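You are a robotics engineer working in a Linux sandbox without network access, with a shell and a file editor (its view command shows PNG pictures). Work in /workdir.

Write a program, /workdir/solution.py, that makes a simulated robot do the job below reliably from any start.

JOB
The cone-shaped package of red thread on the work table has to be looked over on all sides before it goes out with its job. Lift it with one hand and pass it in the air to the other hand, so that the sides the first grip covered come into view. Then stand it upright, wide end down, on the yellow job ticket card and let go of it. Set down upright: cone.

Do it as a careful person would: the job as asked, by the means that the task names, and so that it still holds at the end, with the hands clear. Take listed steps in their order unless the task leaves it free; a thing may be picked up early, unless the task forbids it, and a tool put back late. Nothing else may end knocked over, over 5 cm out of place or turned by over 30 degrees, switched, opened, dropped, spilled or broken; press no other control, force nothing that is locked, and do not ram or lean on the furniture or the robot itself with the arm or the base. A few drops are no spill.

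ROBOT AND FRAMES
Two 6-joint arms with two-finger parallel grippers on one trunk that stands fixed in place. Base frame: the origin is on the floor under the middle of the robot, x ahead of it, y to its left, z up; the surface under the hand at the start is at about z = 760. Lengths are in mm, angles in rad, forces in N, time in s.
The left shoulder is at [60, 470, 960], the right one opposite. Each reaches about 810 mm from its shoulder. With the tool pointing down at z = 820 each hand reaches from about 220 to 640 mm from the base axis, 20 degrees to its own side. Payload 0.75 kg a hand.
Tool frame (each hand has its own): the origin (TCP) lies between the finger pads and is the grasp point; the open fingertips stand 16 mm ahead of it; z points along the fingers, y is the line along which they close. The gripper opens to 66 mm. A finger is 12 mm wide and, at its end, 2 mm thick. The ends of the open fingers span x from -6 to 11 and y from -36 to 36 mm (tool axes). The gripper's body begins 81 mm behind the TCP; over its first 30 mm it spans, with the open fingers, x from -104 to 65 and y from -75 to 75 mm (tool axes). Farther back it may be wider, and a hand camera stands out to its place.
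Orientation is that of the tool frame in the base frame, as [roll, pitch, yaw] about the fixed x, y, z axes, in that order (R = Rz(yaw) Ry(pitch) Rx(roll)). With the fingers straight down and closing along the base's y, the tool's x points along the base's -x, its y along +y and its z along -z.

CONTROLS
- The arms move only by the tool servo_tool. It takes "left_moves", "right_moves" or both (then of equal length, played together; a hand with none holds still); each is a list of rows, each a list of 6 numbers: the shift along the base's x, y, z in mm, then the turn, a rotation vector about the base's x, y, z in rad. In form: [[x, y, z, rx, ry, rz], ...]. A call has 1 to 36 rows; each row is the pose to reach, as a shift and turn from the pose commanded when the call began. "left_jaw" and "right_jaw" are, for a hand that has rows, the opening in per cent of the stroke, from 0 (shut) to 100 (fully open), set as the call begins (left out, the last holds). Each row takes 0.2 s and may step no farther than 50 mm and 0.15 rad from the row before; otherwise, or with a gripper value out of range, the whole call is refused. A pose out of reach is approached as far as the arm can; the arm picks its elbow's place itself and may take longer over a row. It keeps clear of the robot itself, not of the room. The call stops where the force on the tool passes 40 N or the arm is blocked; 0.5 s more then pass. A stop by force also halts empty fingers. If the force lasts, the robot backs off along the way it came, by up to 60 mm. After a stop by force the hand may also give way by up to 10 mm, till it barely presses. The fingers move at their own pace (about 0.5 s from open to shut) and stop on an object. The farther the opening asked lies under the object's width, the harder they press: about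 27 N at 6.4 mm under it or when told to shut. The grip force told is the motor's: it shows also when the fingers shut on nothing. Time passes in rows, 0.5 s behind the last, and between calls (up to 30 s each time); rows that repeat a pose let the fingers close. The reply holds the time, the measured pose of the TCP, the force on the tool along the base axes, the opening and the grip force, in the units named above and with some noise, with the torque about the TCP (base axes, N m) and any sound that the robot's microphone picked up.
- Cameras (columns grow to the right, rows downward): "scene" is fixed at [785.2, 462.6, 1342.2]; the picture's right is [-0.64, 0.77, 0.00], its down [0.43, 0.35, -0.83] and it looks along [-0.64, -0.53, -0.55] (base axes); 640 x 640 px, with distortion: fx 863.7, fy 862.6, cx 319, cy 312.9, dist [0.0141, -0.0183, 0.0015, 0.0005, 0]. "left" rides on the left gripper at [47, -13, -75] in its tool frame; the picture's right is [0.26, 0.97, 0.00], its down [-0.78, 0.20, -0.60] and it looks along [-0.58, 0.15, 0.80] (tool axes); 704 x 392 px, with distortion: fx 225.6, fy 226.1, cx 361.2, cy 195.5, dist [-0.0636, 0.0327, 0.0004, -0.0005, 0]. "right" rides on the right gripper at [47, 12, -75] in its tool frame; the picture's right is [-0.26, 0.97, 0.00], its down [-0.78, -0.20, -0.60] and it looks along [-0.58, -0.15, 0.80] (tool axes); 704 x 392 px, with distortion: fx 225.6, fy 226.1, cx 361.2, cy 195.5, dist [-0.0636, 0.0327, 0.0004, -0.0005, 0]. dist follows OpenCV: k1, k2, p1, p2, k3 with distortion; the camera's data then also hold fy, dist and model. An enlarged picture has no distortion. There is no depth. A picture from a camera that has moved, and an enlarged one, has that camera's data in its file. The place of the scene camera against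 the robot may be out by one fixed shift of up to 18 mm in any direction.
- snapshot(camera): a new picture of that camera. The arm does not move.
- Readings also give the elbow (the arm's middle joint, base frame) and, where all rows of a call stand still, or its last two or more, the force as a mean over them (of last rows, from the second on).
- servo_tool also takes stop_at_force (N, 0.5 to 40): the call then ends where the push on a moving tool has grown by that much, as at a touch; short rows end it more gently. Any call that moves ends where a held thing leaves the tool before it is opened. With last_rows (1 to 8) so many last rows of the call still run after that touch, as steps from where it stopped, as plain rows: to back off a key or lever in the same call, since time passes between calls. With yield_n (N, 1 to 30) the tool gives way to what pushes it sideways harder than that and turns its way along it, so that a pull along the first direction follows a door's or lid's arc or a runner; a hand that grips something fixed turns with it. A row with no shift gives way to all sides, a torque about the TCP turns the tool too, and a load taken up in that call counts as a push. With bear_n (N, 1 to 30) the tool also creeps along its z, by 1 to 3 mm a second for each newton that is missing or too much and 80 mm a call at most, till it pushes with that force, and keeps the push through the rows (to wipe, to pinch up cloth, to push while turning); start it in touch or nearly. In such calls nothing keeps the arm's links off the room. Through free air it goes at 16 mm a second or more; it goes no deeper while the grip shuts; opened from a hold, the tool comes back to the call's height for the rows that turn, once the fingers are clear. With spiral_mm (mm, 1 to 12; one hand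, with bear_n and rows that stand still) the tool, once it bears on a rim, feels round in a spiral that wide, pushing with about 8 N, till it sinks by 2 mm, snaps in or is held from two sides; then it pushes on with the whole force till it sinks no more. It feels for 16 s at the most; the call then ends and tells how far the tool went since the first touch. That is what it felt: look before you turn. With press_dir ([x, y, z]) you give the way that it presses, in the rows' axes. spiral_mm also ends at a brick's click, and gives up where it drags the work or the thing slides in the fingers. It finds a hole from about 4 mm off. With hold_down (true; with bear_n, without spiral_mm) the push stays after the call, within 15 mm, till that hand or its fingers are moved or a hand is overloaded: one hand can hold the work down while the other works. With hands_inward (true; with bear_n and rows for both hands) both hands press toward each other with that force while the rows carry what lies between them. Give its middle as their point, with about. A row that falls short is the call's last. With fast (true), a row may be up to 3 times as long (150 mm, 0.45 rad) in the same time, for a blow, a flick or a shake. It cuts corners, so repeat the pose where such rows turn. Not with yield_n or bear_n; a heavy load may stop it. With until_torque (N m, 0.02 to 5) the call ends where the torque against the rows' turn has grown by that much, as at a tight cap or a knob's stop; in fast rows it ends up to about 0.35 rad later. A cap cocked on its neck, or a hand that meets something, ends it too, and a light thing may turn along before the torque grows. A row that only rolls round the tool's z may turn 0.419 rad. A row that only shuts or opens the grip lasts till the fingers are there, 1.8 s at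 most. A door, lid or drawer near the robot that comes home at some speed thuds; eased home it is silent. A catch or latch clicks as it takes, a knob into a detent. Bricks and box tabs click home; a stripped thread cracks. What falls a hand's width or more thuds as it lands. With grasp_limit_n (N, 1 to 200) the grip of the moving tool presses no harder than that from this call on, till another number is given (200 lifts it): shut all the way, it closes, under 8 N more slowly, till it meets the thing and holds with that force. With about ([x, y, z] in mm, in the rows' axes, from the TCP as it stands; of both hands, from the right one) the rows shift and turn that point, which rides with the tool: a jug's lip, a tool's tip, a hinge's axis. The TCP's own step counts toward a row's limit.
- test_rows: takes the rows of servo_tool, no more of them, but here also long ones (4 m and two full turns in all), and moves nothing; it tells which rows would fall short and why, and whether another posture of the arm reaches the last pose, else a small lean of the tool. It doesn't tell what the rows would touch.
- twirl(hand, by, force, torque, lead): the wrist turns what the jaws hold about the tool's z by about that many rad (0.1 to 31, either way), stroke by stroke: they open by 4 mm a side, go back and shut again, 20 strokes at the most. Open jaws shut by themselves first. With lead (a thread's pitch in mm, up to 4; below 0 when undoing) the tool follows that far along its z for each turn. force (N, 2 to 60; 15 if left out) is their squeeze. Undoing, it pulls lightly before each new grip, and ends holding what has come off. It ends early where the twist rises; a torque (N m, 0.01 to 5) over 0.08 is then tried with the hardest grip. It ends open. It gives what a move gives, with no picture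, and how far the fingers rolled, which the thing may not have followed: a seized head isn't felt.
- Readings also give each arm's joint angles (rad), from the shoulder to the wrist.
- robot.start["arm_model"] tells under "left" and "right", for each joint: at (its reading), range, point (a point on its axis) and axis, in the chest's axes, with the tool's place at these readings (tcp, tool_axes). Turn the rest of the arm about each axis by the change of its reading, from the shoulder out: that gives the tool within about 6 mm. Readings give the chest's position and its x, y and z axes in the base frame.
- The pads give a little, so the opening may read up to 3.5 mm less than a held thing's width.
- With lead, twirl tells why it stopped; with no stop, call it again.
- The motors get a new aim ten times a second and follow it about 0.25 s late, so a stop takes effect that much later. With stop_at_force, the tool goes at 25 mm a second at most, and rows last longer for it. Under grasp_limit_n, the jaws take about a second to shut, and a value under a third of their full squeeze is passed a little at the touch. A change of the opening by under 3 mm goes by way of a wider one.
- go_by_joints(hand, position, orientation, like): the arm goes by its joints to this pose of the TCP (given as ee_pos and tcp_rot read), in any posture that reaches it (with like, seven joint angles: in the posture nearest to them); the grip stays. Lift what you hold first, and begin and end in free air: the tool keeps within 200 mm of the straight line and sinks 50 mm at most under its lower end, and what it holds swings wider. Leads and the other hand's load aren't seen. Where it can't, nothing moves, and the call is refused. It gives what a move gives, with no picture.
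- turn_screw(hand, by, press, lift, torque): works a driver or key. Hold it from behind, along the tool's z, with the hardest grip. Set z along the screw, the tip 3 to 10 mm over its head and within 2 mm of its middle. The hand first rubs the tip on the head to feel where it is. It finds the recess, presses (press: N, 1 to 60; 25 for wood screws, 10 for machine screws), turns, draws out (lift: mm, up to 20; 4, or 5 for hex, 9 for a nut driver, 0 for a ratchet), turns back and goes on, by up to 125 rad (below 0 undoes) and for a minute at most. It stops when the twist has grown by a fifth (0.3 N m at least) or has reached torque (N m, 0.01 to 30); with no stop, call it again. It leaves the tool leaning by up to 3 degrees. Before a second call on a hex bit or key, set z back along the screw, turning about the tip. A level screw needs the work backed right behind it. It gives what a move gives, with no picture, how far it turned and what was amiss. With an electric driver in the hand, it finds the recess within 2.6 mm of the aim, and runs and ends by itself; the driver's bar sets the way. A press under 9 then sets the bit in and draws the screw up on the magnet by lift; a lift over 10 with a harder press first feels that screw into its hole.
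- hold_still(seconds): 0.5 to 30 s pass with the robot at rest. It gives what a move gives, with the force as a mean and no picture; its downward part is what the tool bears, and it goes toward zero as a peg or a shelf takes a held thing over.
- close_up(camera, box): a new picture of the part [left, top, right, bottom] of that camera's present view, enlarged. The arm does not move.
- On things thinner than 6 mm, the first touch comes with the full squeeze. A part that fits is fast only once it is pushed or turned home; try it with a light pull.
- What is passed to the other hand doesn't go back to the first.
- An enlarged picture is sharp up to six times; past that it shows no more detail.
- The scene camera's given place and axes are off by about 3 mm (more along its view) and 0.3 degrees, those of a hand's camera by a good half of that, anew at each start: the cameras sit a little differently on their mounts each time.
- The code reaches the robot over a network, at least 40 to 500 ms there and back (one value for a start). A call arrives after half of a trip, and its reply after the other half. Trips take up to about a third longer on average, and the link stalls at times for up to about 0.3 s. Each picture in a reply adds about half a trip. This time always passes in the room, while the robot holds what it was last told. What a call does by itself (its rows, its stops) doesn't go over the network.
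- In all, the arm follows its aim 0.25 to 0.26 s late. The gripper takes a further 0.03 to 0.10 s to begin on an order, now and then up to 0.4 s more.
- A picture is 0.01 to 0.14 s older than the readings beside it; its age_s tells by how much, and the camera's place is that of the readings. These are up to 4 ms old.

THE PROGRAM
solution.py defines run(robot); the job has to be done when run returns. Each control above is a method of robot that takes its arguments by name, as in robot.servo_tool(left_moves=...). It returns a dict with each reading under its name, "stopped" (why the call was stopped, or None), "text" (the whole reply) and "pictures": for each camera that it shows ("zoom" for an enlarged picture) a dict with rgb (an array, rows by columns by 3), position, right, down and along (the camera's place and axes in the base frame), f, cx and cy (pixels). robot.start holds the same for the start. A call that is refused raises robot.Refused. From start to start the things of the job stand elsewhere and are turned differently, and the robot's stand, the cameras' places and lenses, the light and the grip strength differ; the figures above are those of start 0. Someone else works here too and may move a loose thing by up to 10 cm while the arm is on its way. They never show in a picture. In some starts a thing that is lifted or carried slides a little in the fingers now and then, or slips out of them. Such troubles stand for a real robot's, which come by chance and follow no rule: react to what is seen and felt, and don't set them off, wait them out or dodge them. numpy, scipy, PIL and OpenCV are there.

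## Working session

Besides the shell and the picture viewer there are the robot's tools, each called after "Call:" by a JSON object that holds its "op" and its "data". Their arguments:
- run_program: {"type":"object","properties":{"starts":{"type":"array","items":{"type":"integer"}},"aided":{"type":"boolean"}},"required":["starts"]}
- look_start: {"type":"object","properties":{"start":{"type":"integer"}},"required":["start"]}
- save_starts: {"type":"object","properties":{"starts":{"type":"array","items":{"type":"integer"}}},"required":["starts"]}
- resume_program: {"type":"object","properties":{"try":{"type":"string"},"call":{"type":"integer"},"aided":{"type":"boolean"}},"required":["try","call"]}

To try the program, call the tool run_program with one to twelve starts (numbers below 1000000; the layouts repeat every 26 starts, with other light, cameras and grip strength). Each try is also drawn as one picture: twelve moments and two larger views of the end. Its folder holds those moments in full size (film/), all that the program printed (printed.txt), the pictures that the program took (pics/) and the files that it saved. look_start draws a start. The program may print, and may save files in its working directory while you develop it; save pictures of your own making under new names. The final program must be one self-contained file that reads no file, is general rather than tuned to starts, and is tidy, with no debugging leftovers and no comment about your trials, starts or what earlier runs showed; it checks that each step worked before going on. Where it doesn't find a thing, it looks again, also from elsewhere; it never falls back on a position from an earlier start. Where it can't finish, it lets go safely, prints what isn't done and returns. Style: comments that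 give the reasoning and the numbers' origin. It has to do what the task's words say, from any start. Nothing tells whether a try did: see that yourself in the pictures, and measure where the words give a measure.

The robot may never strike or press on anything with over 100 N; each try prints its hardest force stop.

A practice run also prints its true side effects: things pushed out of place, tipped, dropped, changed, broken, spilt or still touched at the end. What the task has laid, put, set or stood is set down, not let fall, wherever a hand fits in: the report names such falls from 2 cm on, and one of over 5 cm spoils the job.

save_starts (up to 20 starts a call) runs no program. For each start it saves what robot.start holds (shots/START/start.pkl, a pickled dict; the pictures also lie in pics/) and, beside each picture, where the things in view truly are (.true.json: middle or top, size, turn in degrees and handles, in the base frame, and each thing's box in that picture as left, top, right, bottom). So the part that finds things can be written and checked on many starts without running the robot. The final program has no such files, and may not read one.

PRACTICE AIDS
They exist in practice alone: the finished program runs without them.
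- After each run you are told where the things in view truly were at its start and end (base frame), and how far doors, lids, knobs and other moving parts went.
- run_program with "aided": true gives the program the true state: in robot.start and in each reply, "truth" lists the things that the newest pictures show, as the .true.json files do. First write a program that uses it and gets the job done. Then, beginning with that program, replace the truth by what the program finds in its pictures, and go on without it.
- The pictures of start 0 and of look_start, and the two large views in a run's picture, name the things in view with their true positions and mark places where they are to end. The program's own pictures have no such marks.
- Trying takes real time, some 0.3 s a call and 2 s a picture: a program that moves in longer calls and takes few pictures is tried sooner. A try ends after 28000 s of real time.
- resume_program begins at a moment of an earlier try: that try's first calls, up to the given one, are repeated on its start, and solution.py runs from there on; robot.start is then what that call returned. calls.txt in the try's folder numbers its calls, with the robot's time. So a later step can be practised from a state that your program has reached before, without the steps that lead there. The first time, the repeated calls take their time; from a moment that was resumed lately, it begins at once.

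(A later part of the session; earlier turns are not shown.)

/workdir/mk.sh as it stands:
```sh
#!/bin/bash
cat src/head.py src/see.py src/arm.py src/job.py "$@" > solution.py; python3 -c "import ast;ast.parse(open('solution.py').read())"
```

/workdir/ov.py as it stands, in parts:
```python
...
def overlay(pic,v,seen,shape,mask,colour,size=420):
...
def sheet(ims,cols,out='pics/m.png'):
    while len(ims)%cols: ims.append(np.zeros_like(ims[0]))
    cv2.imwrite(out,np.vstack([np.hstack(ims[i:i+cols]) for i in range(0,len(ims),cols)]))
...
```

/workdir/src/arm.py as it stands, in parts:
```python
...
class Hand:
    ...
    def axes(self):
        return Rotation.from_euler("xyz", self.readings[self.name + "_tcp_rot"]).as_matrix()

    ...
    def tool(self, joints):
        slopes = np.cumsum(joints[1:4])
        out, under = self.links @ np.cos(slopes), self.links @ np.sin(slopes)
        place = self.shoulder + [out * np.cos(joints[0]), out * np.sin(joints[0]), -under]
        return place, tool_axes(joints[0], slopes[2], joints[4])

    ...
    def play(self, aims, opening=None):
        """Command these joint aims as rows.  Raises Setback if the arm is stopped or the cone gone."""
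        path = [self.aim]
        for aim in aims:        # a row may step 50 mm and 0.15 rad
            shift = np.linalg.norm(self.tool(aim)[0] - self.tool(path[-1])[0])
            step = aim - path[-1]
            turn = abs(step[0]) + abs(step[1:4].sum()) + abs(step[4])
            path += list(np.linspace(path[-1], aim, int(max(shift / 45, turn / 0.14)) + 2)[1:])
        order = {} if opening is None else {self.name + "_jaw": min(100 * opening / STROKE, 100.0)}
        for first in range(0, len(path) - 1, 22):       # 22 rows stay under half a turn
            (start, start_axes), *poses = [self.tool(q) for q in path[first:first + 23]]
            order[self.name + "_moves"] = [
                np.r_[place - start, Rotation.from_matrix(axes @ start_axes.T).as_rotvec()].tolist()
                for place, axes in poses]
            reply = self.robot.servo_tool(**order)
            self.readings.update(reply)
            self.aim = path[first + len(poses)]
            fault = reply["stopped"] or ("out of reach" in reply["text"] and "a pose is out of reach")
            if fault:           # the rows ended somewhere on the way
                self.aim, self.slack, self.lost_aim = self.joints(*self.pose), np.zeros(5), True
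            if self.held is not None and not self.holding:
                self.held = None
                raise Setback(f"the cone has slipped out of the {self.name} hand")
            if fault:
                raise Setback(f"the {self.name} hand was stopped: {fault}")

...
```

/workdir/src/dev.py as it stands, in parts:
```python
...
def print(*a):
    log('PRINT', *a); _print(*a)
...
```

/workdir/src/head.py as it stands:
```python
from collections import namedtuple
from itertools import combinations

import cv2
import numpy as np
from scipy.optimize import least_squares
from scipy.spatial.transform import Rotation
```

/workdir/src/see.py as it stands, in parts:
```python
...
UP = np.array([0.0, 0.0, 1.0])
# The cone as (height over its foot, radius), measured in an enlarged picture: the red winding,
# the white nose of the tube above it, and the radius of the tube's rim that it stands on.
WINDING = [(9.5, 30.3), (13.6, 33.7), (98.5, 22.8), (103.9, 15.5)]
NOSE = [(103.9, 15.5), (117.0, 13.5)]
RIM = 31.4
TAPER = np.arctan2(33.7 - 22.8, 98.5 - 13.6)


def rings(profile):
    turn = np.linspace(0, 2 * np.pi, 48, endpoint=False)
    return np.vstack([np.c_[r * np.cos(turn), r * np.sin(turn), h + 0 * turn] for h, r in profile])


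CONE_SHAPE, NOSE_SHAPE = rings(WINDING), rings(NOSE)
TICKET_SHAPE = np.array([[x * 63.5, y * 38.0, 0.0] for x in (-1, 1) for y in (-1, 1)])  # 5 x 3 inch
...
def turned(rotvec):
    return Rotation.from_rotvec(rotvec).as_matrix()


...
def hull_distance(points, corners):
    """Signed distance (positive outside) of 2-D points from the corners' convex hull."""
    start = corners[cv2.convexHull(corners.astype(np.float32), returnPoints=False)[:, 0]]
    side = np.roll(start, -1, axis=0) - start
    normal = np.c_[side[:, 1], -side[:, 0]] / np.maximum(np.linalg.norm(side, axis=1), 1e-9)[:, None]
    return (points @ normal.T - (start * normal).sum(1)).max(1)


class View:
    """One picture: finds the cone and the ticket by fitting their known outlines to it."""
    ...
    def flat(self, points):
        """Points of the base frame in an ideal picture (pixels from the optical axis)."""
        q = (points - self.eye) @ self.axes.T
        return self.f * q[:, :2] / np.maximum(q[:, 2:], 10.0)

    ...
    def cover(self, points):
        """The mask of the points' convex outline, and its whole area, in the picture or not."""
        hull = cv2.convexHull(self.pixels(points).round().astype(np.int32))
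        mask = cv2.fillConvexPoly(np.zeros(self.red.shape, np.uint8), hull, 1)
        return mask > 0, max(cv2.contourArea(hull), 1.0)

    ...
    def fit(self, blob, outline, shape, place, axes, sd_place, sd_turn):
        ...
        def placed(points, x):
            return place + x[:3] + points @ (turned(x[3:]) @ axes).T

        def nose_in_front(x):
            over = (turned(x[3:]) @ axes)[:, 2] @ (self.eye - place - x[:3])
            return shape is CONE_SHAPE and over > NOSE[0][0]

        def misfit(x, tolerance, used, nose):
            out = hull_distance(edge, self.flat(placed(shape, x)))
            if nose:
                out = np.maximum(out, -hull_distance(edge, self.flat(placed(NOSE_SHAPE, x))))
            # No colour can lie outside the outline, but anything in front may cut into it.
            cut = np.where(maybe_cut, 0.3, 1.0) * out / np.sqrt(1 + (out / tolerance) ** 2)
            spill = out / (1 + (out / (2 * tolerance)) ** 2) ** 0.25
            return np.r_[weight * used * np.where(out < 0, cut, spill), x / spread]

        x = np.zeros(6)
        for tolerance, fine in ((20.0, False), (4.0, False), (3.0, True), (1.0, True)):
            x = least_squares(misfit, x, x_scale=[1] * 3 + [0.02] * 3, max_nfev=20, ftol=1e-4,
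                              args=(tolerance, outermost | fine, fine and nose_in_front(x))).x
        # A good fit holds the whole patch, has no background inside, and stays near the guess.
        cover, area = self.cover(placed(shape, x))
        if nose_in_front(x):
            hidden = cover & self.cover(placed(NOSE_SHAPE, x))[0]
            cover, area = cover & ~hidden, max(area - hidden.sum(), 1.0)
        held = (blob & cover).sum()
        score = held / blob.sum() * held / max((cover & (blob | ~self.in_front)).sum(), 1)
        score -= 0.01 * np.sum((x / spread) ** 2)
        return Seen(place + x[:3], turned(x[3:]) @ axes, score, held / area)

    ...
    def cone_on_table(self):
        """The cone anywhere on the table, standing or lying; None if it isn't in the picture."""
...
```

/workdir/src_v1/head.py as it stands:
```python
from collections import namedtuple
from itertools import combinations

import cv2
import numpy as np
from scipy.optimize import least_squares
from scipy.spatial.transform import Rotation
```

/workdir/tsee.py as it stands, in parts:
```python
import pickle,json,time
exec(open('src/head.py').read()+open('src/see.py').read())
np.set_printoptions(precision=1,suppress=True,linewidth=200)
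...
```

```bash
cd /workdir; for s in 3 14 23; do echo == $s; grep -B3 -A34 KNOCKED runs/013_start$s/log.txt | cut -c1-165; done; echo; grep -c "KNOCK " runs/013*/log.txt;  grep  "KNOCK " runs/013*/log.txt | tail -30 | cut -c1-80
```

```text
== 3
 54  78.6 l to [ 404.4  309.2 1050. ] d 164 err [-1.2  0.1 -0.3] p/r [75.  0.] sag [  0 -15  -8  -1] w 65.7 ([463.0, -121.0, 788.0], 97)
       on table (([ 462.5, -249.7,  774. ]), ([72.7, -7.3]), ([ 479.7, -194.3,  766.5]), (0.9), (0.67)) ([463.0, -121.0, 788.0], 97)
 56  82.1 l to [290.1 206.1 980. ] d 168 err [-0.5  1.3  1.9] p/r [50. -0.] sag [ -1  -6 -10  -4] w 65.7 ([463.0, -121.0, 788.0], 97)
KNOCKED
       on table None ([463.0, -121.0, 788.0], 97)
 58  84.4 l to [ 304.3  178.7 1050. ] d 75 err [ 1.  -2.6 -2.6] p/r [75. -0.] sag [  1 -14 -11   6] w 65.7 ([463.0, -121.0, 788.0], 97)
       on table None ([463.0, -121.0, 788.0], 97)
       on table None ([463.0, -121.0, 788.0], 97)
 61  87.4 l to [ 404.4  309.2 1050. ] d 165 err [ 0.6 -0.8  0.4] p/r [75.  0.] sag [  2 -18  -5   3] w 65.7 ([463.0, -121.0, 788.0], 97)
       on table (([ 462.8, -249.6,  774.1]), ([72.8, -7.8]), ([ 479.9, -194.3,  766.1]), (0.9), (0.7)) ([463.0, -121.0, 788.0], 97)
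 63  90.9 l to [290.1 206.1 980. ] d 169 err [-1.5  2.4  1.2] p/r [50.  0.] sag [ 1 -6 -9 -6] w 65.7 ([463.0, -121.0, 788.0], 97)
 64  94.5 r to [ 486.5 -172.9  913. ] d 212 err [ 1.5  0.  -8.5] p/r [ 90. -38.] sag [  2 -23  -5   1] w 66.1 ([463.0, -121.0, 788.0], 97)
 65      near None
PRINT Setback: the cone isn't where it was.
 66  96.7 r to [ 488.3 -172.6  974.5] d 70 err [-0.2 -0.5 -3.6] p/r [ 91. -38.] sag [  2 -28  -8   1] w 66.1 ([463.0, -121.0, 788.0], 97)
 67 100.1 r to [ 290.  -206.4  980. ] d 201 err [-1.2 -0.3  8.5] p/r [49. -0.] sag [  0  -5  -3 -11] w 66.1 ([463.0, -121.0, 788.0], 97)
       on table None ([463.0, -121.0, 788.0], 97)
 69 102.2 l to [ 304.3  178.7 1050. ] d 77 err [ 1.9 -3.5 -1.7] p/r [75. -0.] sag [  3 -19  -1  -1] w 65.7 ([463.0, -121.0, 788.0], 97)
       on table None ([463.0, -121.0, 788.0], 97)
       on table None ([463.0, -121.0, 788.0], 97)
 72 105.1 l to [ 404.4  309.2 1050. ] d 166 err [-0.9 -0.  -0.7] p/r [75.  0.] sag [  4 -17  -6   2] w 65.7 ([463.0, -121.0, 788.0], 97)
       on table (([ 462.3, -246.4,  776. ]), ([72.8, -8.1]), ([ 479.4, -191.1,  767.8]), (0.91), (0.68)) ([463.0, -121.0, 788.0], 97)
 74 108.6 l to [290.1 206.1 980. ] d 168 err [-0.1  2.7  1.1] p/r [50.  0.] sag [-1 -7 -9 -6] w 65.7 ([463.0, -121.0, 788.0], 97)
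 75 112.2 r to [ 486.  -169.8  913. ] d 215 err [ 0.9  0.1 -9.6] p/r [ 90. -37.] sag [  1 -21  -8   3] w 66.1 ([463.0, -121.0, 788.0], 97)
 76      near None
PRINT Setback: the cone isn't where it was.
 77 114.4 r to [ 487.2 -169.4  973.4] d 70 err [ 0.1 -0.3 -3.7] p/r [ 91. -38.] sag [  1 -27  -9   4] w 66.1 ([463.0, -121.0, 788.0], 97)
 78 117.8 r to [ 290.  -206.4  980. ] d 200 err [-1.6 -0.7  7.3] p/r [49. -0.] sag [-1 -5 -7 -7] w 66.1 ([463.0, -121.0, 788.0], 97)
       on table None ([463.0, -121.0, 788.0], 97)
 80 119.8 l to [ 304.3  178.7 1050. ] d 76 err [ 2.2 -2.5 -2.7] p/r [75. -0.] sag [ -1 -16  -9   9] w 65.7 ([463.0, -121.0, 788.0], 97)
       on table None ([463.0, -121.0, 788.0], 97)
       on table None ([463.0, -121.0, 788.0], 97)
 83 122.7 l to [ 404.4  309.2 1050. ] d 165 err [-0.8 -0.7  0.9] p/r [75. -0.] sag [  1 -19  -1  -4] w 65.7 ([463.0, -121.0, 788.0], 97)
       on table (([ 461.6, -242.8,  776.8]), ([73.7, -5.5]), ([ 477.9, -186.9,  771.2]), (0.9), (0.65)) ([463.0, -121.0, 788.0], 97)
 85 126.5 l to [290.1 206.1 980. ] d 168 err [-0.6  2.4  1.7] p/r [50.  0.] sag [-2 -7 -6 -8] w 65.7 ([463.0, -121.0, 788.0], 97)
 86 130.1 r to [ 484.2 -165.4  913. ] d 214 err [ 1.4  0.2 -9.3] p/r [ 91. -38.] sag [  0 -24  -4   1] w 66.1 ([463.0, -121.0, 788.0], 97)
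 87      near None
PRINT Setback: the cone isn't where it was.
== 14
 40  63.7 r to [ 304.3 -178.9 1050. ] d 81 err [ 2.   0.9 -4. ] p/r [75. -0.] sag [  2 -18  -6  -2] w 66.0 ([569.0, 66.0, 788.0], 97)
       on table (([550.7, 121.7, 782.8]), ([-70.3,  -9.2]), ([570.2,  67.3, 773.4]), (0.9), (0.97)) ([569.0, 66.0, 788.0], 97)
 42  66.3 r to [ 290.1 -206.3  980. ] d 73 err [-1.5 -1.3  4.3] p/r [50. -0.] sag [  1  -1  -7 -11] w 66.0 ([569.0, 66.0, 788.0], 97)
KNOCKED
       on table None ([569.0, 66.0, 788.0], 97)
 44  68.8 l to [ 304.3  178.9 1050. ] d 76 err [-0.1 -0.1 -0.5] p/r [75. -0.] sag [  0 -15 -14   4] w 65.7 ([569.0, 66.0, 788.0], 97)
       on table None ([569.0, 66.0, 788.0], 97)
       on table None ([569.0, 66.0, 788.0], 97)
 47  72.2 l to [ 404.4  309.4 1050. ] d 164 err [ 1.9 -1.7 -0.8] p/r [75.  0.] sag [  2 -25  -5   1] w 65.7 ([569.0, 66.0, 788.0], 97)
       on table None ([569.0, 66.0, 788.0], 97)
       on table None ([569.0, 66.0, 788.0], 97)
 50  76.3 l to [ 177.4  108.6 1050. ] d 303 err [1.9 2.2 1.2] p/r [75.  0.] sag [ -4 -17 -11   4] w 65.7 ([569.0, 66.0, 788.0], 97)
       on table None ([569.0, 66.0, 788.0], 97)
       on table None ([569.0, 66.0, 788.0], 97)
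 53  81.8 l to [ 438.6  503.1 1050. ] d 470 err [-1.3 -1.6  0.5] p/r [75. -0.] sag [  0 -15 -10  -3] w 65.7 ([569.0, 66.0, 788.0], 97)
       on table None ([569.0, 66.0, 788.0], 97)
       on table None ([569.0, 66.0, 788.0], 97)
 56  86.1 l to [290.1 206.3 980. ] d 337 err [-1.3 -1.4  0.1] p/r [50. -0.] sag [  5 -15 -12   2] w 65.7 ([569.0, 66.0, 788.0], 97)
 57  88.0 r to [ 304.3 -178.9 1050. ] d 73 err [ 1.4  2.5 -5. ] p/r [75.  0.] sag [  0 -14  -9   0] w 66.0 ([569.0, 66.0, 788.0], 97)
       on table (([551.3, 122.1, 782.5]), ([-70.1,  -9.6]), ([570.9,  67.9, 772.7]), (0.89), (0.97)) ([569.0, 66.0, 788.0], 97)
 59  90.8 r to [ 290.1 -206.3  980. ] d 73 err [-0.8 -2.2  2.9] p/r [50.  0.] sag [  3   1 -13  -4] w 66.0 ([569.0, 66.0, 788.0], 97)
 60  93.7 l to [537.6  79.8 902.9] d 289 err [ 1.1  3.3 -3.6] p/r [67. 36.] sag [  0 -19 -14  -1] w 65.7 ([569.0, 66.0, 788.0], 97)
 61      near None
PRINT Setback: the cone isn't where it was.
 62  96.3 l to [516.9 100.5 963.5] d 69 err [ 1.2 -0.3 -4.2] p/r [67. 36.] sag [ -1 -30  -9  -2] w 65.7 ([569.0, 66.0, 788.0], 97)
 63  99.1 l to [290.1 206.3 980. ] d 252 err [-1.5 -0.7  9.9] p/r [49. -0.] sag [ 3 -3 -6 -5] w 65.7 ([569.0, 66.0, 788.0], 97)
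       on table None ([569.0, 66.0, 788.0], 97)
 65 101.7 l to [ 304.3  178.9 1050. ] d 67 err [ 1.  -2.1 -6.6] p/r [76. -0.] sag [  5 -19  -8   2] w 65.7 ([569.0, 66.0, 788.0], 97)
       on table None ([569.0, 66.0, 788.0], 97)
       on table None ([569.0, 66.0, 788.0], 97)
 68 105.2 l to [ 404.4  309.4 1050. ] d 165 err [1.2 1.2 1.3] p/r [75.  0.] sag [  1 -22   0  -5] w 65.7 ([569.0, 66.0, 788.0], 97)
       on table None ([569.0, 66.0, 788.0], 97)
       on table None ([569.0, 66.0, 788.0], 97)
 71 109.5 l to [ 177.4  108.6 1050. ] d 304 err [ 1.2  0.4 -0.8] p/r [75.  0.] sag [ -3 -19  -7   4] w 65.7 ([569.0, 66.0, 788.0], 97)
       on table None ([569.0, 66.0, 788.0], 97)
       on table None ([569.0, 66.0, 788.0], 97)
 74 115.2 l to [ 438.6  503.1 1050. ] d 472 err [-0.8  0.2 -0.7] p/r [76.  0.] sag [ -3 -22  -5  -4] w 65.7 ([569.0, 66.0, 788.0], 97)
       on table None ([569.0, 66.0, 788.0], 97)
== 23
 12  21.3 l to [486.8 144.5 959.6] d 70 err [-0.4 -1.8 -5.7] p/r [61.  0.] sag [  4 -33  -4   3] w 0.2 ([509.0, 106.0, 788.0], 97)
 13  23.8 l to [290.2 206.1 980. ] d 207 err [1.3 2.8 6.2] p/r [49.  0.] sag [ -4 -13  -5   0] w 65.9 ([509.0, 106.0, 788.0], 97)
       on table (([466.6, 149.2, 792.7]), ([-52.7,  -7.9]), ([501.6, 103.1, 784.7]), (0.96), (0.99)) ([509.0, 106.0, 788.0], 97)
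KNOCKED
       on table (([466.6, 149.1, 792.8]), ([-52.7,  -7.9]), ([501.7, 103. , 784.8]), (0.96), (0.99)) ([509.0, 106.0, 788.0], 97)
 16  28.6 l to [508.4  91.  912.9] d 257 err [-1.1 -0.4 -8.3] p/r [86. 12.] sag [ -2 -19 -23  15] w 65.9 ([509.0, 106.0, 788.0], 97)
 17      near [6.8 1.2 1. ] [ 36.1 -43.8  -7.7] 0.92 0.92
 18  30.6 l to [517.5  94.  914.1] d 14 err [-1.4 -1.  -0.9] p/r [86. 11.] sag [  1 -25 -13   6] w 65.9 ([509.0, 106.0, 788.0], 97)
 19      near [ 0.4 -0.7 -0.4] [ 36.1 -43.8  -7.9] 0.95 0.91
 20  33.2 l to [521.1  90.8 855.7] d 57 err [-2.2  1.3 -1.5] p/r [87. 11.] sag [  1 -21 -25   5] w 65.9 ([509.0, 106.0, 788.0], 97)
 21      near [-2.6  0.2  0.7] [ 35.9 -44.   -7.6] 0.97 0.84
 22  35.4 l to [520.2  89.  819.9] d 34 err [-0.5  1.4 -1.6] p/r [86. 11.] sag [  0 -19 -35   9] w 65.9 ([509.0, 106.0, 788.0], 97)
 23      near [-1.5 -0.3  0.2] [ 35.8 -44.1  -7.5] 0.98 0.71
 24  37.3 l to [519.9  87.5 795.3] d 23 err [ 2.3 -0.9  5.7] p/r [85. 11.] sag [ -1 -12 -29   8] w 65.9 ([509.0, 106.0, 788.0], 97)
 25      near [-0.9 -0.3 -0.5] [ 35.8 -44.2  -7.2] 0.97 0.42
 26  39.1 l to [518.9  87.1 795.2] d 6 err [ 0.9 -0.2 -0.4] p/r [86. 11.] sag [ -2 -15 -25   9] w 65.9 ([509.0, 106.0, 788.0], 97)
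 27      near [-0.2  0.3  0.3] [ 35.8 -44.2  -7.1] 0.98 0.43
 28  41.5 l jaws 0 w 52.1 32.0 ([509.0, 107.0, 788.0], 97)
 29  44.7 l to [519.7  87.  915.8] d 121 err [-1.9 -3.  -3.7] p/r [86. 12.] sag [  4 -31  -7   2] w 52.1 ([507.0, 106.0, 905.0], 98)
 30      near [ 1.2 -0.4  0.1] [ 35.6 -44.3  -7. ] 0.97 0.47
       in hand: pad height 78.4 off [1.2 0.5 6.4] pitch/side [-10.8   0.3]
STOPPED stopped in row 3 (left hand): the force on the tool passed its limit at 40 N (the readings are from after the stop); the commanded pose is now the measured o
 31  46.6 l to [441.4  34.7 874.5] d 98 err [72.5 46.9  9.7] p/r [85. 11.] sag [  4 -31  -7   2] w 52.2 ([507.0, 99.0, 882.0], 96)
PRINT Setback: the left hand was stopped: stopped in row 3 (left hand): the force on the tool passed its limit at 40 N (the readings are from after the stop); the co
 32  48.2 l to [513.9  81.6 914.7] d 30 err [2.9 2.4 7.1] p/r [85. 11.] sag [  4 -31  -7   2] w 52.2 ([507.0, 104.0, 914.0], 96)
 34      near [-0.2  0.4 -0.8] [ 36.1 -44.1  -5.8] 0.97 0.46
       in hand: pad height 78.7 off [1.3 0.6 7.1] pitch/side [-10.7   0.3]
 35  54.0 l to [440.5  35.5 875. ] d 102 err [1.8 1.3 1.9] p/r [-3. -1.] sag [  0 -24  -8  -5] w 52.2 ([462.0, 41.0, 854.0], 9)
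 36  56.5 l to [442.3  36.8 852.9] d 24 err [ 0.3 -0.8 -0.4] p/r [-3. -1.] sag [  0 -24  -8  -5] w 52.2 ([463.0, 40.0, 830.0], 9)
 37  57.9 l to [442.3  36.8 849.9] d 2 err [ 2.   0.1 -0.3] p/r [-3. -1.] sag [  0 -24  -8  -5] w 52.2 ([464.0, 41.0, 827.0], 9)
 38  59.2 l to [442.3  36.8 846.9] d 3 err [ 0.5  0.6 -1.4] p/r [-3. -1.] sag [  0 -24  -8  -5] w 52.2 ([463.0, 42.0, 823.0], 9)
 39  60.4 l to [442.3  36.8 843.9] d 1 err [ 1.1 -0.3  1.7] p/r [-3. -1.] sag [  0 -24  -8  -5] w 52.2 ([463.0, 41.0, 823.0], 9)
 40  61.8 l to [442.3  36.8 840.9] d 4 err [ 1.5 -1.   4.2] p/r [-3. -1.] sag [  0 -24  -8  -5] w 52.2 ([464.0, 40.0, 823.0], 8)
 42  64.8 l jaws 66 w 66.0 0.1 ([456.0, 49.0, 819.0], 0)
 43  67.3 l to [397.7  87.9 863.3] d 72 err [ 1.1 -1.5  0.6] p/r [-3. -1.] sag [  0 -23  -2 -12] w 66.0 ([456.0, 49.0, 819.0], 0)
 44  69.1 l to [378.9 108.9 950. ] d 91 err [-0.2  1.7  2.4] p/r [-4. -1.] sag [ -2 -20  -7  -1] w 66.0 ([456.0, 49.0, 819.0], 0)
 45  72.0 l to [290.2 206.1 980. ] d 133 err [-1.  -0.6  5.9] p/r [49. -0.] sag [ 2 -5 -4 -5] w 66.0 ([456.0, 49.0, 819.0], 0)
PRINT Setback: this grip leaves the other hand no room, so the cone is taken anew.

runs/013_start0/log.txt:3
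runs/013_start14/log.txt:2
runs/013_start15/log.txt:6
runs/013_start21/log.txt:1
runs/013_start23/log.txt:1
runs/013_start3/log.txt:5
runs/013_start0/log.txt:KNOCK toward -54 rel -16
runs/013_start0/log.txt:KNOCK toward -46 rel -6
runs/013_start0/log.txt:KNOCK toward -104 rel -62
runs/013_start14/log.txt:KNOCK toward 0 rel 37
runs/013_start14/log.txt:KNOCK toward -65 rel -32
runs/013_start15/log.txt:KNOCK toward -19 rel 17
runs/013_start15/log.txt:KNOCK toward -39 rel -5
runs/013_start15/log.txt:KNOCK toward -61 rel -27
runs/013_start15/log.txt:KNOCK toward -69 rel -34
runs/013_start15/log.txt:KNOCK toward -61 rel -24
runs/013_start15/log.txt:KNOCK toward -105 rel -67
runs/013_start21/log.txt:KNOCK toward -49 rel -13
runs/013_start23/log.txt:KNOCK toward -43 rel -6
runs/013_start3/log.txt:KNOCK toward -43 rel -2
runs/013_start3/log.txt:KNOCK toward -106 rel -65
runs/013_start3/log.txt:KNOCK toward -110 rel -63
runs/013_start3/log.txt:KNOCK toward 27 rel 79
runs/013_start3/log.txt:KNOCK toward -125 rel -77
```

View /workdir/runs/013_start3/film.png

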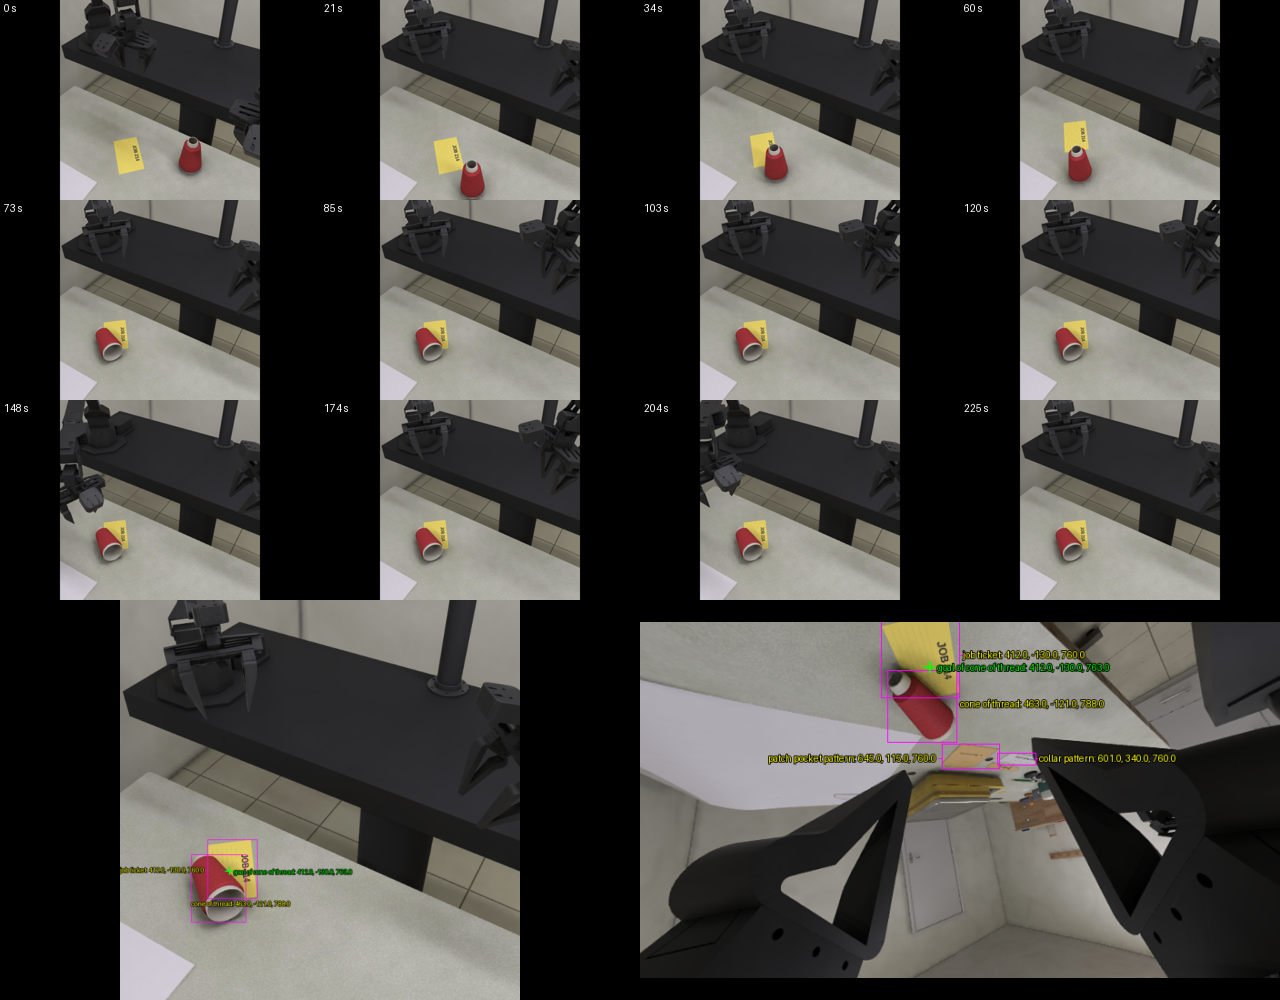

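```bash
cd /workdir; python3 - <<'EOF'
s=open('src/see.py').read()
s=s.replace('''# The cone as (height over its foot, radius), measured in an enlarged picture: the red winding,
# the white nose of the tube above it, and the radius of the tube's rim that it stands on.
WINDING = [(9.5, 30.3), (13.6, 33.7), (98.5, 22.8), (103.9, 15.5)]
NOSE = [(103.9, 15.5), (117.0, 13.5)]
RIM = 31.4
''','''# The cone as (height over its foot, radius), measured in an enlarged picture: the red winding,
# and the white ends of the tube under and over it.
WINDING = [(9.5, 30.3), (13.6, 33.7), (98.5, 22.8), (103.9, 15.5)]
FOOT = [(0.0, 31.4), (9.5, 30.3)]
NOSE = [(103.9, 15.5), (117.0, 13.5)]
RIM = FOOT[0][1]
''')
s=s.replace("CONE_SHAPE, NOSE_SHAPE = rings(WINDING), rings(NOSE)","CONE_SHAPE, FOOT_SHAPE, NOSE_SHAPE = rings(WINDING), rings(FOOT), rings(NOSE)")
s=s.replace('''        def nose_in_front(x):
            over = (turned(x[3:]) @ axes)[:, 2] @ (self.eye - place - x[:3])
            return shape is CONE_SHAPE and over > NOSE[0][0]

        def misfit(x, tolerance, used, nose):
            out = hull_distance(edge, self.flat(placed(shape, x)))
            if nose:
                out = np.maximum(out, -hull_distance(edge, self.flat(placed(NOSE_SHAPE, x))))
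''','''        def end_in_front(x):        # the white end of the tube that hides part of the winding
            over = (turned(x[3:]) @ axes)[:, 2] @ (self.eye - place - x[:3])
            if shape is not CONE_SHAPE or WINDING[0][0] < over < WINDING[-1][0]:
                return None
            return NOSE_SHAPE if over > WINDING[0][0] else FOOT_SHAPE

        def misfit(x, tolerance, used, end):
            out = hull_distance(edge, self.flat(placed(shape, x)))
            if end is not None:
                out = np.maximum(out, -hull_distance(edge, self.flat(placed(end, x))))
''')
s=s.replace("fine and nose_in_front(x))).x","end_in_front(x) if fine else None)).x")
s=s.replace('''        if nose_in_front(x):
            hidden = cover & self.cover(placed(NOSE_SHAPE, x))[0]''','''        if end_in_front(x) is not None:
            hidden = cover & self.cover(placed(end_in_front(x), x))[0]''')
open('src/see.py','w').write(s)

a=open('src/arm.py').read()
a=a.replace('''        for aim in aims:        # a row may step 50 mm and 0.15 rad
            shift = np.linalg.norm(self.tool(aim)[0] - self.tool(path[-1])[0])
            step = aim - path[-1]
            turn = abs(step[0]) + abs(step[1:4].sum()) + abs(step[4])
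''','''        for aim in aims:
            # A row may step 50 mm and 0.15 rad.  No joint goes faster than that either: the elbow
            # of a stretched arm would have to race, and fall behind.
            shift = np.linalg.norm(self.tool(aim)[0] - self.tool(path[-1])[0])
            step = aim - path[-1]
            turn = max(abs(step[0]) + abs(step[1:4].sum()) + abs(step[4]), np.abs(step).max())
''')
open('src/arm.py','w').write(a)
EOF
cat tsee.py | head -40; cat ov.py
```

```text
import pickle,json,time
exec(open('src/head.py').read()+open('src/see.py').read())
np.set_printoptions(precision=1,suppress=True,linewidth=200)
for i in range(26):
    s=pickle.load(open(f'shots/{i}/start.pkl','rb'))
    T={t['name']:t for t in json.load(open(f'shots/{i}/pics/000_scene.true.json'))['things']}
    c0=np.array(T['cone of thread']['centre'][:2]+[760]); t0=np.array(T['job ticket']['centre'])
    o=f'{i:2d}'; t=time.time()
    for c in ['scene','left','right']:
        v=View(s['pictures'][c],c=='scene'); a=v.cone_on_table(); b=v.ticket()
        o+=f' |{c[0]} '+(f'{(a.place-c0).round().astype(int)} {np.degrees(angle(a.axes[:,2],UP)):.0f} {a.score:.2f} {a.share:.1f}' if a else '-')+' T '+(f'{(b.place-t0).round().astype(int)} {b.score:.2f} {b.share:.1f}' if b else '-')
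    print(o,f'{time.time()-t:.1f}s')
import pickle,json,time,sys
exec(open('src/head.py').read()+open('src/see.py').read())
np.set_printoptions(precision=1,suppress=True,linewidth=200)
def overlay(pic,v,seen,shape,mask,colour,size=420):
    rgb=np.ascontiguousarray(pic['rgb'][...,::-1])
    bl=v.blobs(mask,4)
    if seen is not None:
        P=v.pixels(seen.place+shape@seen.axes.T); lo,hi=P.min(0),P.max(0)
    else:
        P=None; q=np.argwhere(bl[0])[:,::-1] if bl else np.array([[0,0],[600,400]]); lo,hi=q.min(0),q.max(0)
    c=(lo+hi)/2; k=size/(max(hi-lo)*1.3)
    M=np.array([[k,0,size/2-k*c[0]],[0,k,size/2-k*c[1]]])
    out=cv2.warpAffine(rgb,M,(size,size),flags=cv2.INTER_CUBIC)
    tr=lambda p:(p@M[:,:2].T+M[:,2])
    if P is not None:
        cv2.polylines(out,[(cv2.convexHull(tr(P).astype(np.float32))*16).astype(np.int32)],True,(0,255,0),1,cv2.LINE_AA,4)
    for b in bl:
        o=v.outline(b,colour)
        if o is None: continue
        px=cv2.projectPoints(np.c_[o[0]/v.f,np.ones(len(o[0]))],np.zeros(3),np.zeros(3),v.lens,v.dist)[0][:,0]
        for p,d in zip(tr(px),o[1]): cv2.circle(out,tuple(p.round().astype(int)),1,(255,0,255) if d else (255,128,0),-1)
    return out
def sheet(ims,cols,out='pics/m.png'):
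    while len(ims)%cols: ims.append(np.zeros_like(ims[0]))
    cv2.imwrite(out,np.vstack([np.hstack(ims[i:i+cols]) for i in range(0,len(ims),cols)]))
if __name__=='__main__':
    ims=[]
    for a in sys.argv[1:]:
        i,c,w=a.split(':'); c={'s':'scene','l':'left','r':'right'}[c]
        pic=pickle.load(open(f'shots/{i}/start.pkl','rb'))['pictures'][c]; v=View(pic,c=='scene')
        ims.append(overlay(pic,v,v.cone_on_table(),CONE_SHAPE,v.red,v.redness) if w=='c' else overlay(pic,v,v.ticket(),TICKET_SHAPE,v.yellow,v.yellowness))
    sheet(ims,3)
```

```bash
cd /workdir; cat runs/013_start3/pics/000_scene.json | head -c 700; echo; cat > tl.py <<'EOF'
from ov import *
import glob
from PIL import Image
def load(f):
    d=json.load(open(f[:-4]+'.json')); d['rgb']=np.array(Image.open(f).convert('RGB')); return d
if __name__=='__main__':
    ims=[]
    for f in sys.argv[1:]:
        pic=load(f); v=View(pic,'scene' in f); t=time.time(); s=v.cone_on_table()
        print(f, s and (s.place+58.5*s.axes[:,2], np.degrees([np.arctan2(s.axes[1,2], s.axes[0,2]), np.arcsin(s.axes[2,2])]), round(s.score,2), round(s.share,2), int(np.linalg.norm(s.place-v.eye))), round(time.time()-t,1))
        ims.append(overlay(pic,v,s,CONE_SHAPE,v.red,v.redness,300))
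    sheet(ims,5)
EOF
ls runs/013_start3/pics/*.png | xargs -n1 basename | tr '\n' ' '; echo;  ls runs/013_start14/pics/*.png | xargs -n1 basename | tr '\n' ' '
```

```text
{"position": [844.9, 309.0, 1457.7], "right": [-0.5166, 0.8562, 0.0], "down": [0.5692, 0.3434, -0.747], "along": [-0.6396, -0.3859, -0.6648], "f": 863.7, "cx": 319.0, "cy": 312.9, "fy": 862.6, "dist": [0.0141, -0.0183, 0.0015, 0.0005, 0], "model": "radial", "age_s": 0.054}
000_left.png 000_right.png 000_scene.png 006_scene.png 008_left.png 017_scene.png 019_left.png 028_scene.png 030_left.png 039_scene.png 041_left.png 050_scene.png 052_left.png 061_scene.png 063_left.png 064_scene.png 066_left.png 069_scene.png 071_left.png 072_scene.png 074_left.png 078_right.png 082_scene.png 084_left.png 085_scene.png 087_left.png 091_right.png 095_scene.png 097_left.png 098_scene.png 100_left.png 104_right.png 107_scene.png 109_left.png 110_scene.png 112_left.png 116_right.png 119_scene.png 121_left.png 122_scene.png 124_left.png 128_right.png 131_scene.png 133_left.png 134_scene.png 136_left.png 140_right.png 143_scene.png 145_left.png 146_scene.png 148_left.png 151_right.png 155_scene.png 157_left.png 158_scene.png 160_left.png 163_right.png 
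000_left.png 000_right.png 000_scene.png 006_scene.png 008_left.png 017_scene.png 019_left.png 023_left.png 031_scene.png 033_left.png 034_scene.png 036_left.png 037_scene.png 039_left.png 040_scene.png 042_left.png 043_scene.png 047_right.png 049_scene.png 051_left.png 052_scene.png 054_left.png 055_scene.png 057_left.png 058_scene.png 060_left.png 061_scene.png 065_right.png 069_left.png 073_scene.png 075_left.png 076_scene.png 078_left.png 079_scene.png 081_left.png 082_scene.png 084_left.png 085_scene.png 088_right.png 092_left.png 096_scene.png 098_left.png 099_scene.png 101_left.png 102_scene.png 104_left.png 105_scene.png 107_left.png 108_scene.png 111_right.png 115_left.png 117_left.png 119_left.png 122_left.png 124_left.png 134_scene.png 136_left.png 137_scene.png 139_left.png 140_scene.png 142_left.png 143_scene.png 145_left.png 146_scene.png 149_right.png 153_left.png 155_left.png 157_left.png 159_left.png 161_left.png 165_left.png 184_scene.png 185_scene.png 187_left.png 189_left.png 191_left.png 193_left.png 195_left.png 199_left.png 201_left.png 203_right.png 205_right.png 207_right.png 209_right.png 211_right.png 217_right.png 218_scene.png 220_right.png 222_left.png 223_zoom.png 225_left.png 226_zoom.png 230_left.png 231_zoom.png 237_left.png 238_zoom.png 
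```

```bash
cd /workdir; a=runs/013_start3/pics; b=runs/013_start14/pics; python3 tl.py $a/061_scene.png $a/063_left.png $a/066_left.png $a/078_right.png $b/034_scene.png $b/033_left.png $b/036_left.png $b/039_left.png $b/047_right.png $b/069_left.png $b/092_left.png $b/134_scene.png $b/136_left.png runs/012_start8/pics/018_scene.png runs/012_start8/pics/020_left.png
```

```text
runs/013_start3/pics/061_scene.png (array([ 462.9, -118.6,  787. ]), array([-119.4,   -7.2]), np.float64(0.95), np.float64(0.99), 840) 0.3
runs/013_start3/pics/063_left.png (array([ 472.7, -171.1,  770.3]), array([-122.8,   -0.4]), np.float64(0.86), np.float64(0.97), 542) 0.3
runs/013_start3/pics/066_left.png (array([ 469.3, -175.1,  787.2]), array([-121. ,   -0.8]), np.float64(0.95), np.float64(0.78), 576) 0.4
runs/013_start3/pics/078_right.png (array([ 463.7, -120.3,  780.4]), array([-118.2,   -7.8]), np.float64(0.97), np.float64(0.93), 242) 0.3
runs/013_start14/pics/034_scene.png None 0.3
runs/013_start14/pics/033_left.png (array([547.,  47., 769.]), array([-72.9,  -6.7]), np.float64(0.91), np.float64(0.97), 444) 0.3
runs/013_start14/pics/036_left.png None 0.0
runs/013_start14/pics/039_left.png (array([547.9,  52.8, 759.9]), array([-73.1,  -8.5]), np.float64(0.91), np.float64(0.98), 518) 0.3
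runs/013_start14/pics/047_right.png (array([570.2,  67.3, 773.4]), array([-70.3,  -9.2]), np.float64(0.9), np.float64(0.97), 555) 0.3
runs/013_start14/pics/069_left.png (array([561.8,  71.1, 786.4]), array([-71.9,  -7.3]), np.float64(0.97), np.float64(0.79), 165) 0.3
runs/013_start14/pics/092_left.png (array([562.4,  71.5, 786.6]), array([-71.8,  -7.3]), np.float64(0.97), np.float64(0.79), 161) 0.3
runs/013_start14/pics/134_scene.png None 0.3
runs/013_start14/pics/136_left.png (array([476.2, 108.4, 771.7]), array([-75.9,  -6.3]), np.float64(0.92), np.float64(0.98), 392) 0.3
runs/012_start8/pics/018_scene.png (array([507.9, 255.1, 791.1]), array([63.5, -7.2]), np.float64(0.95), np.float64(0.99), 873) 0.4
runs/012_start8/pics/020_left.png (array([517.5, 240.8, 787.5]), array([63.5, -4.9]), np.float64(0.94), np.float64(0.99), 395) 0.4
```

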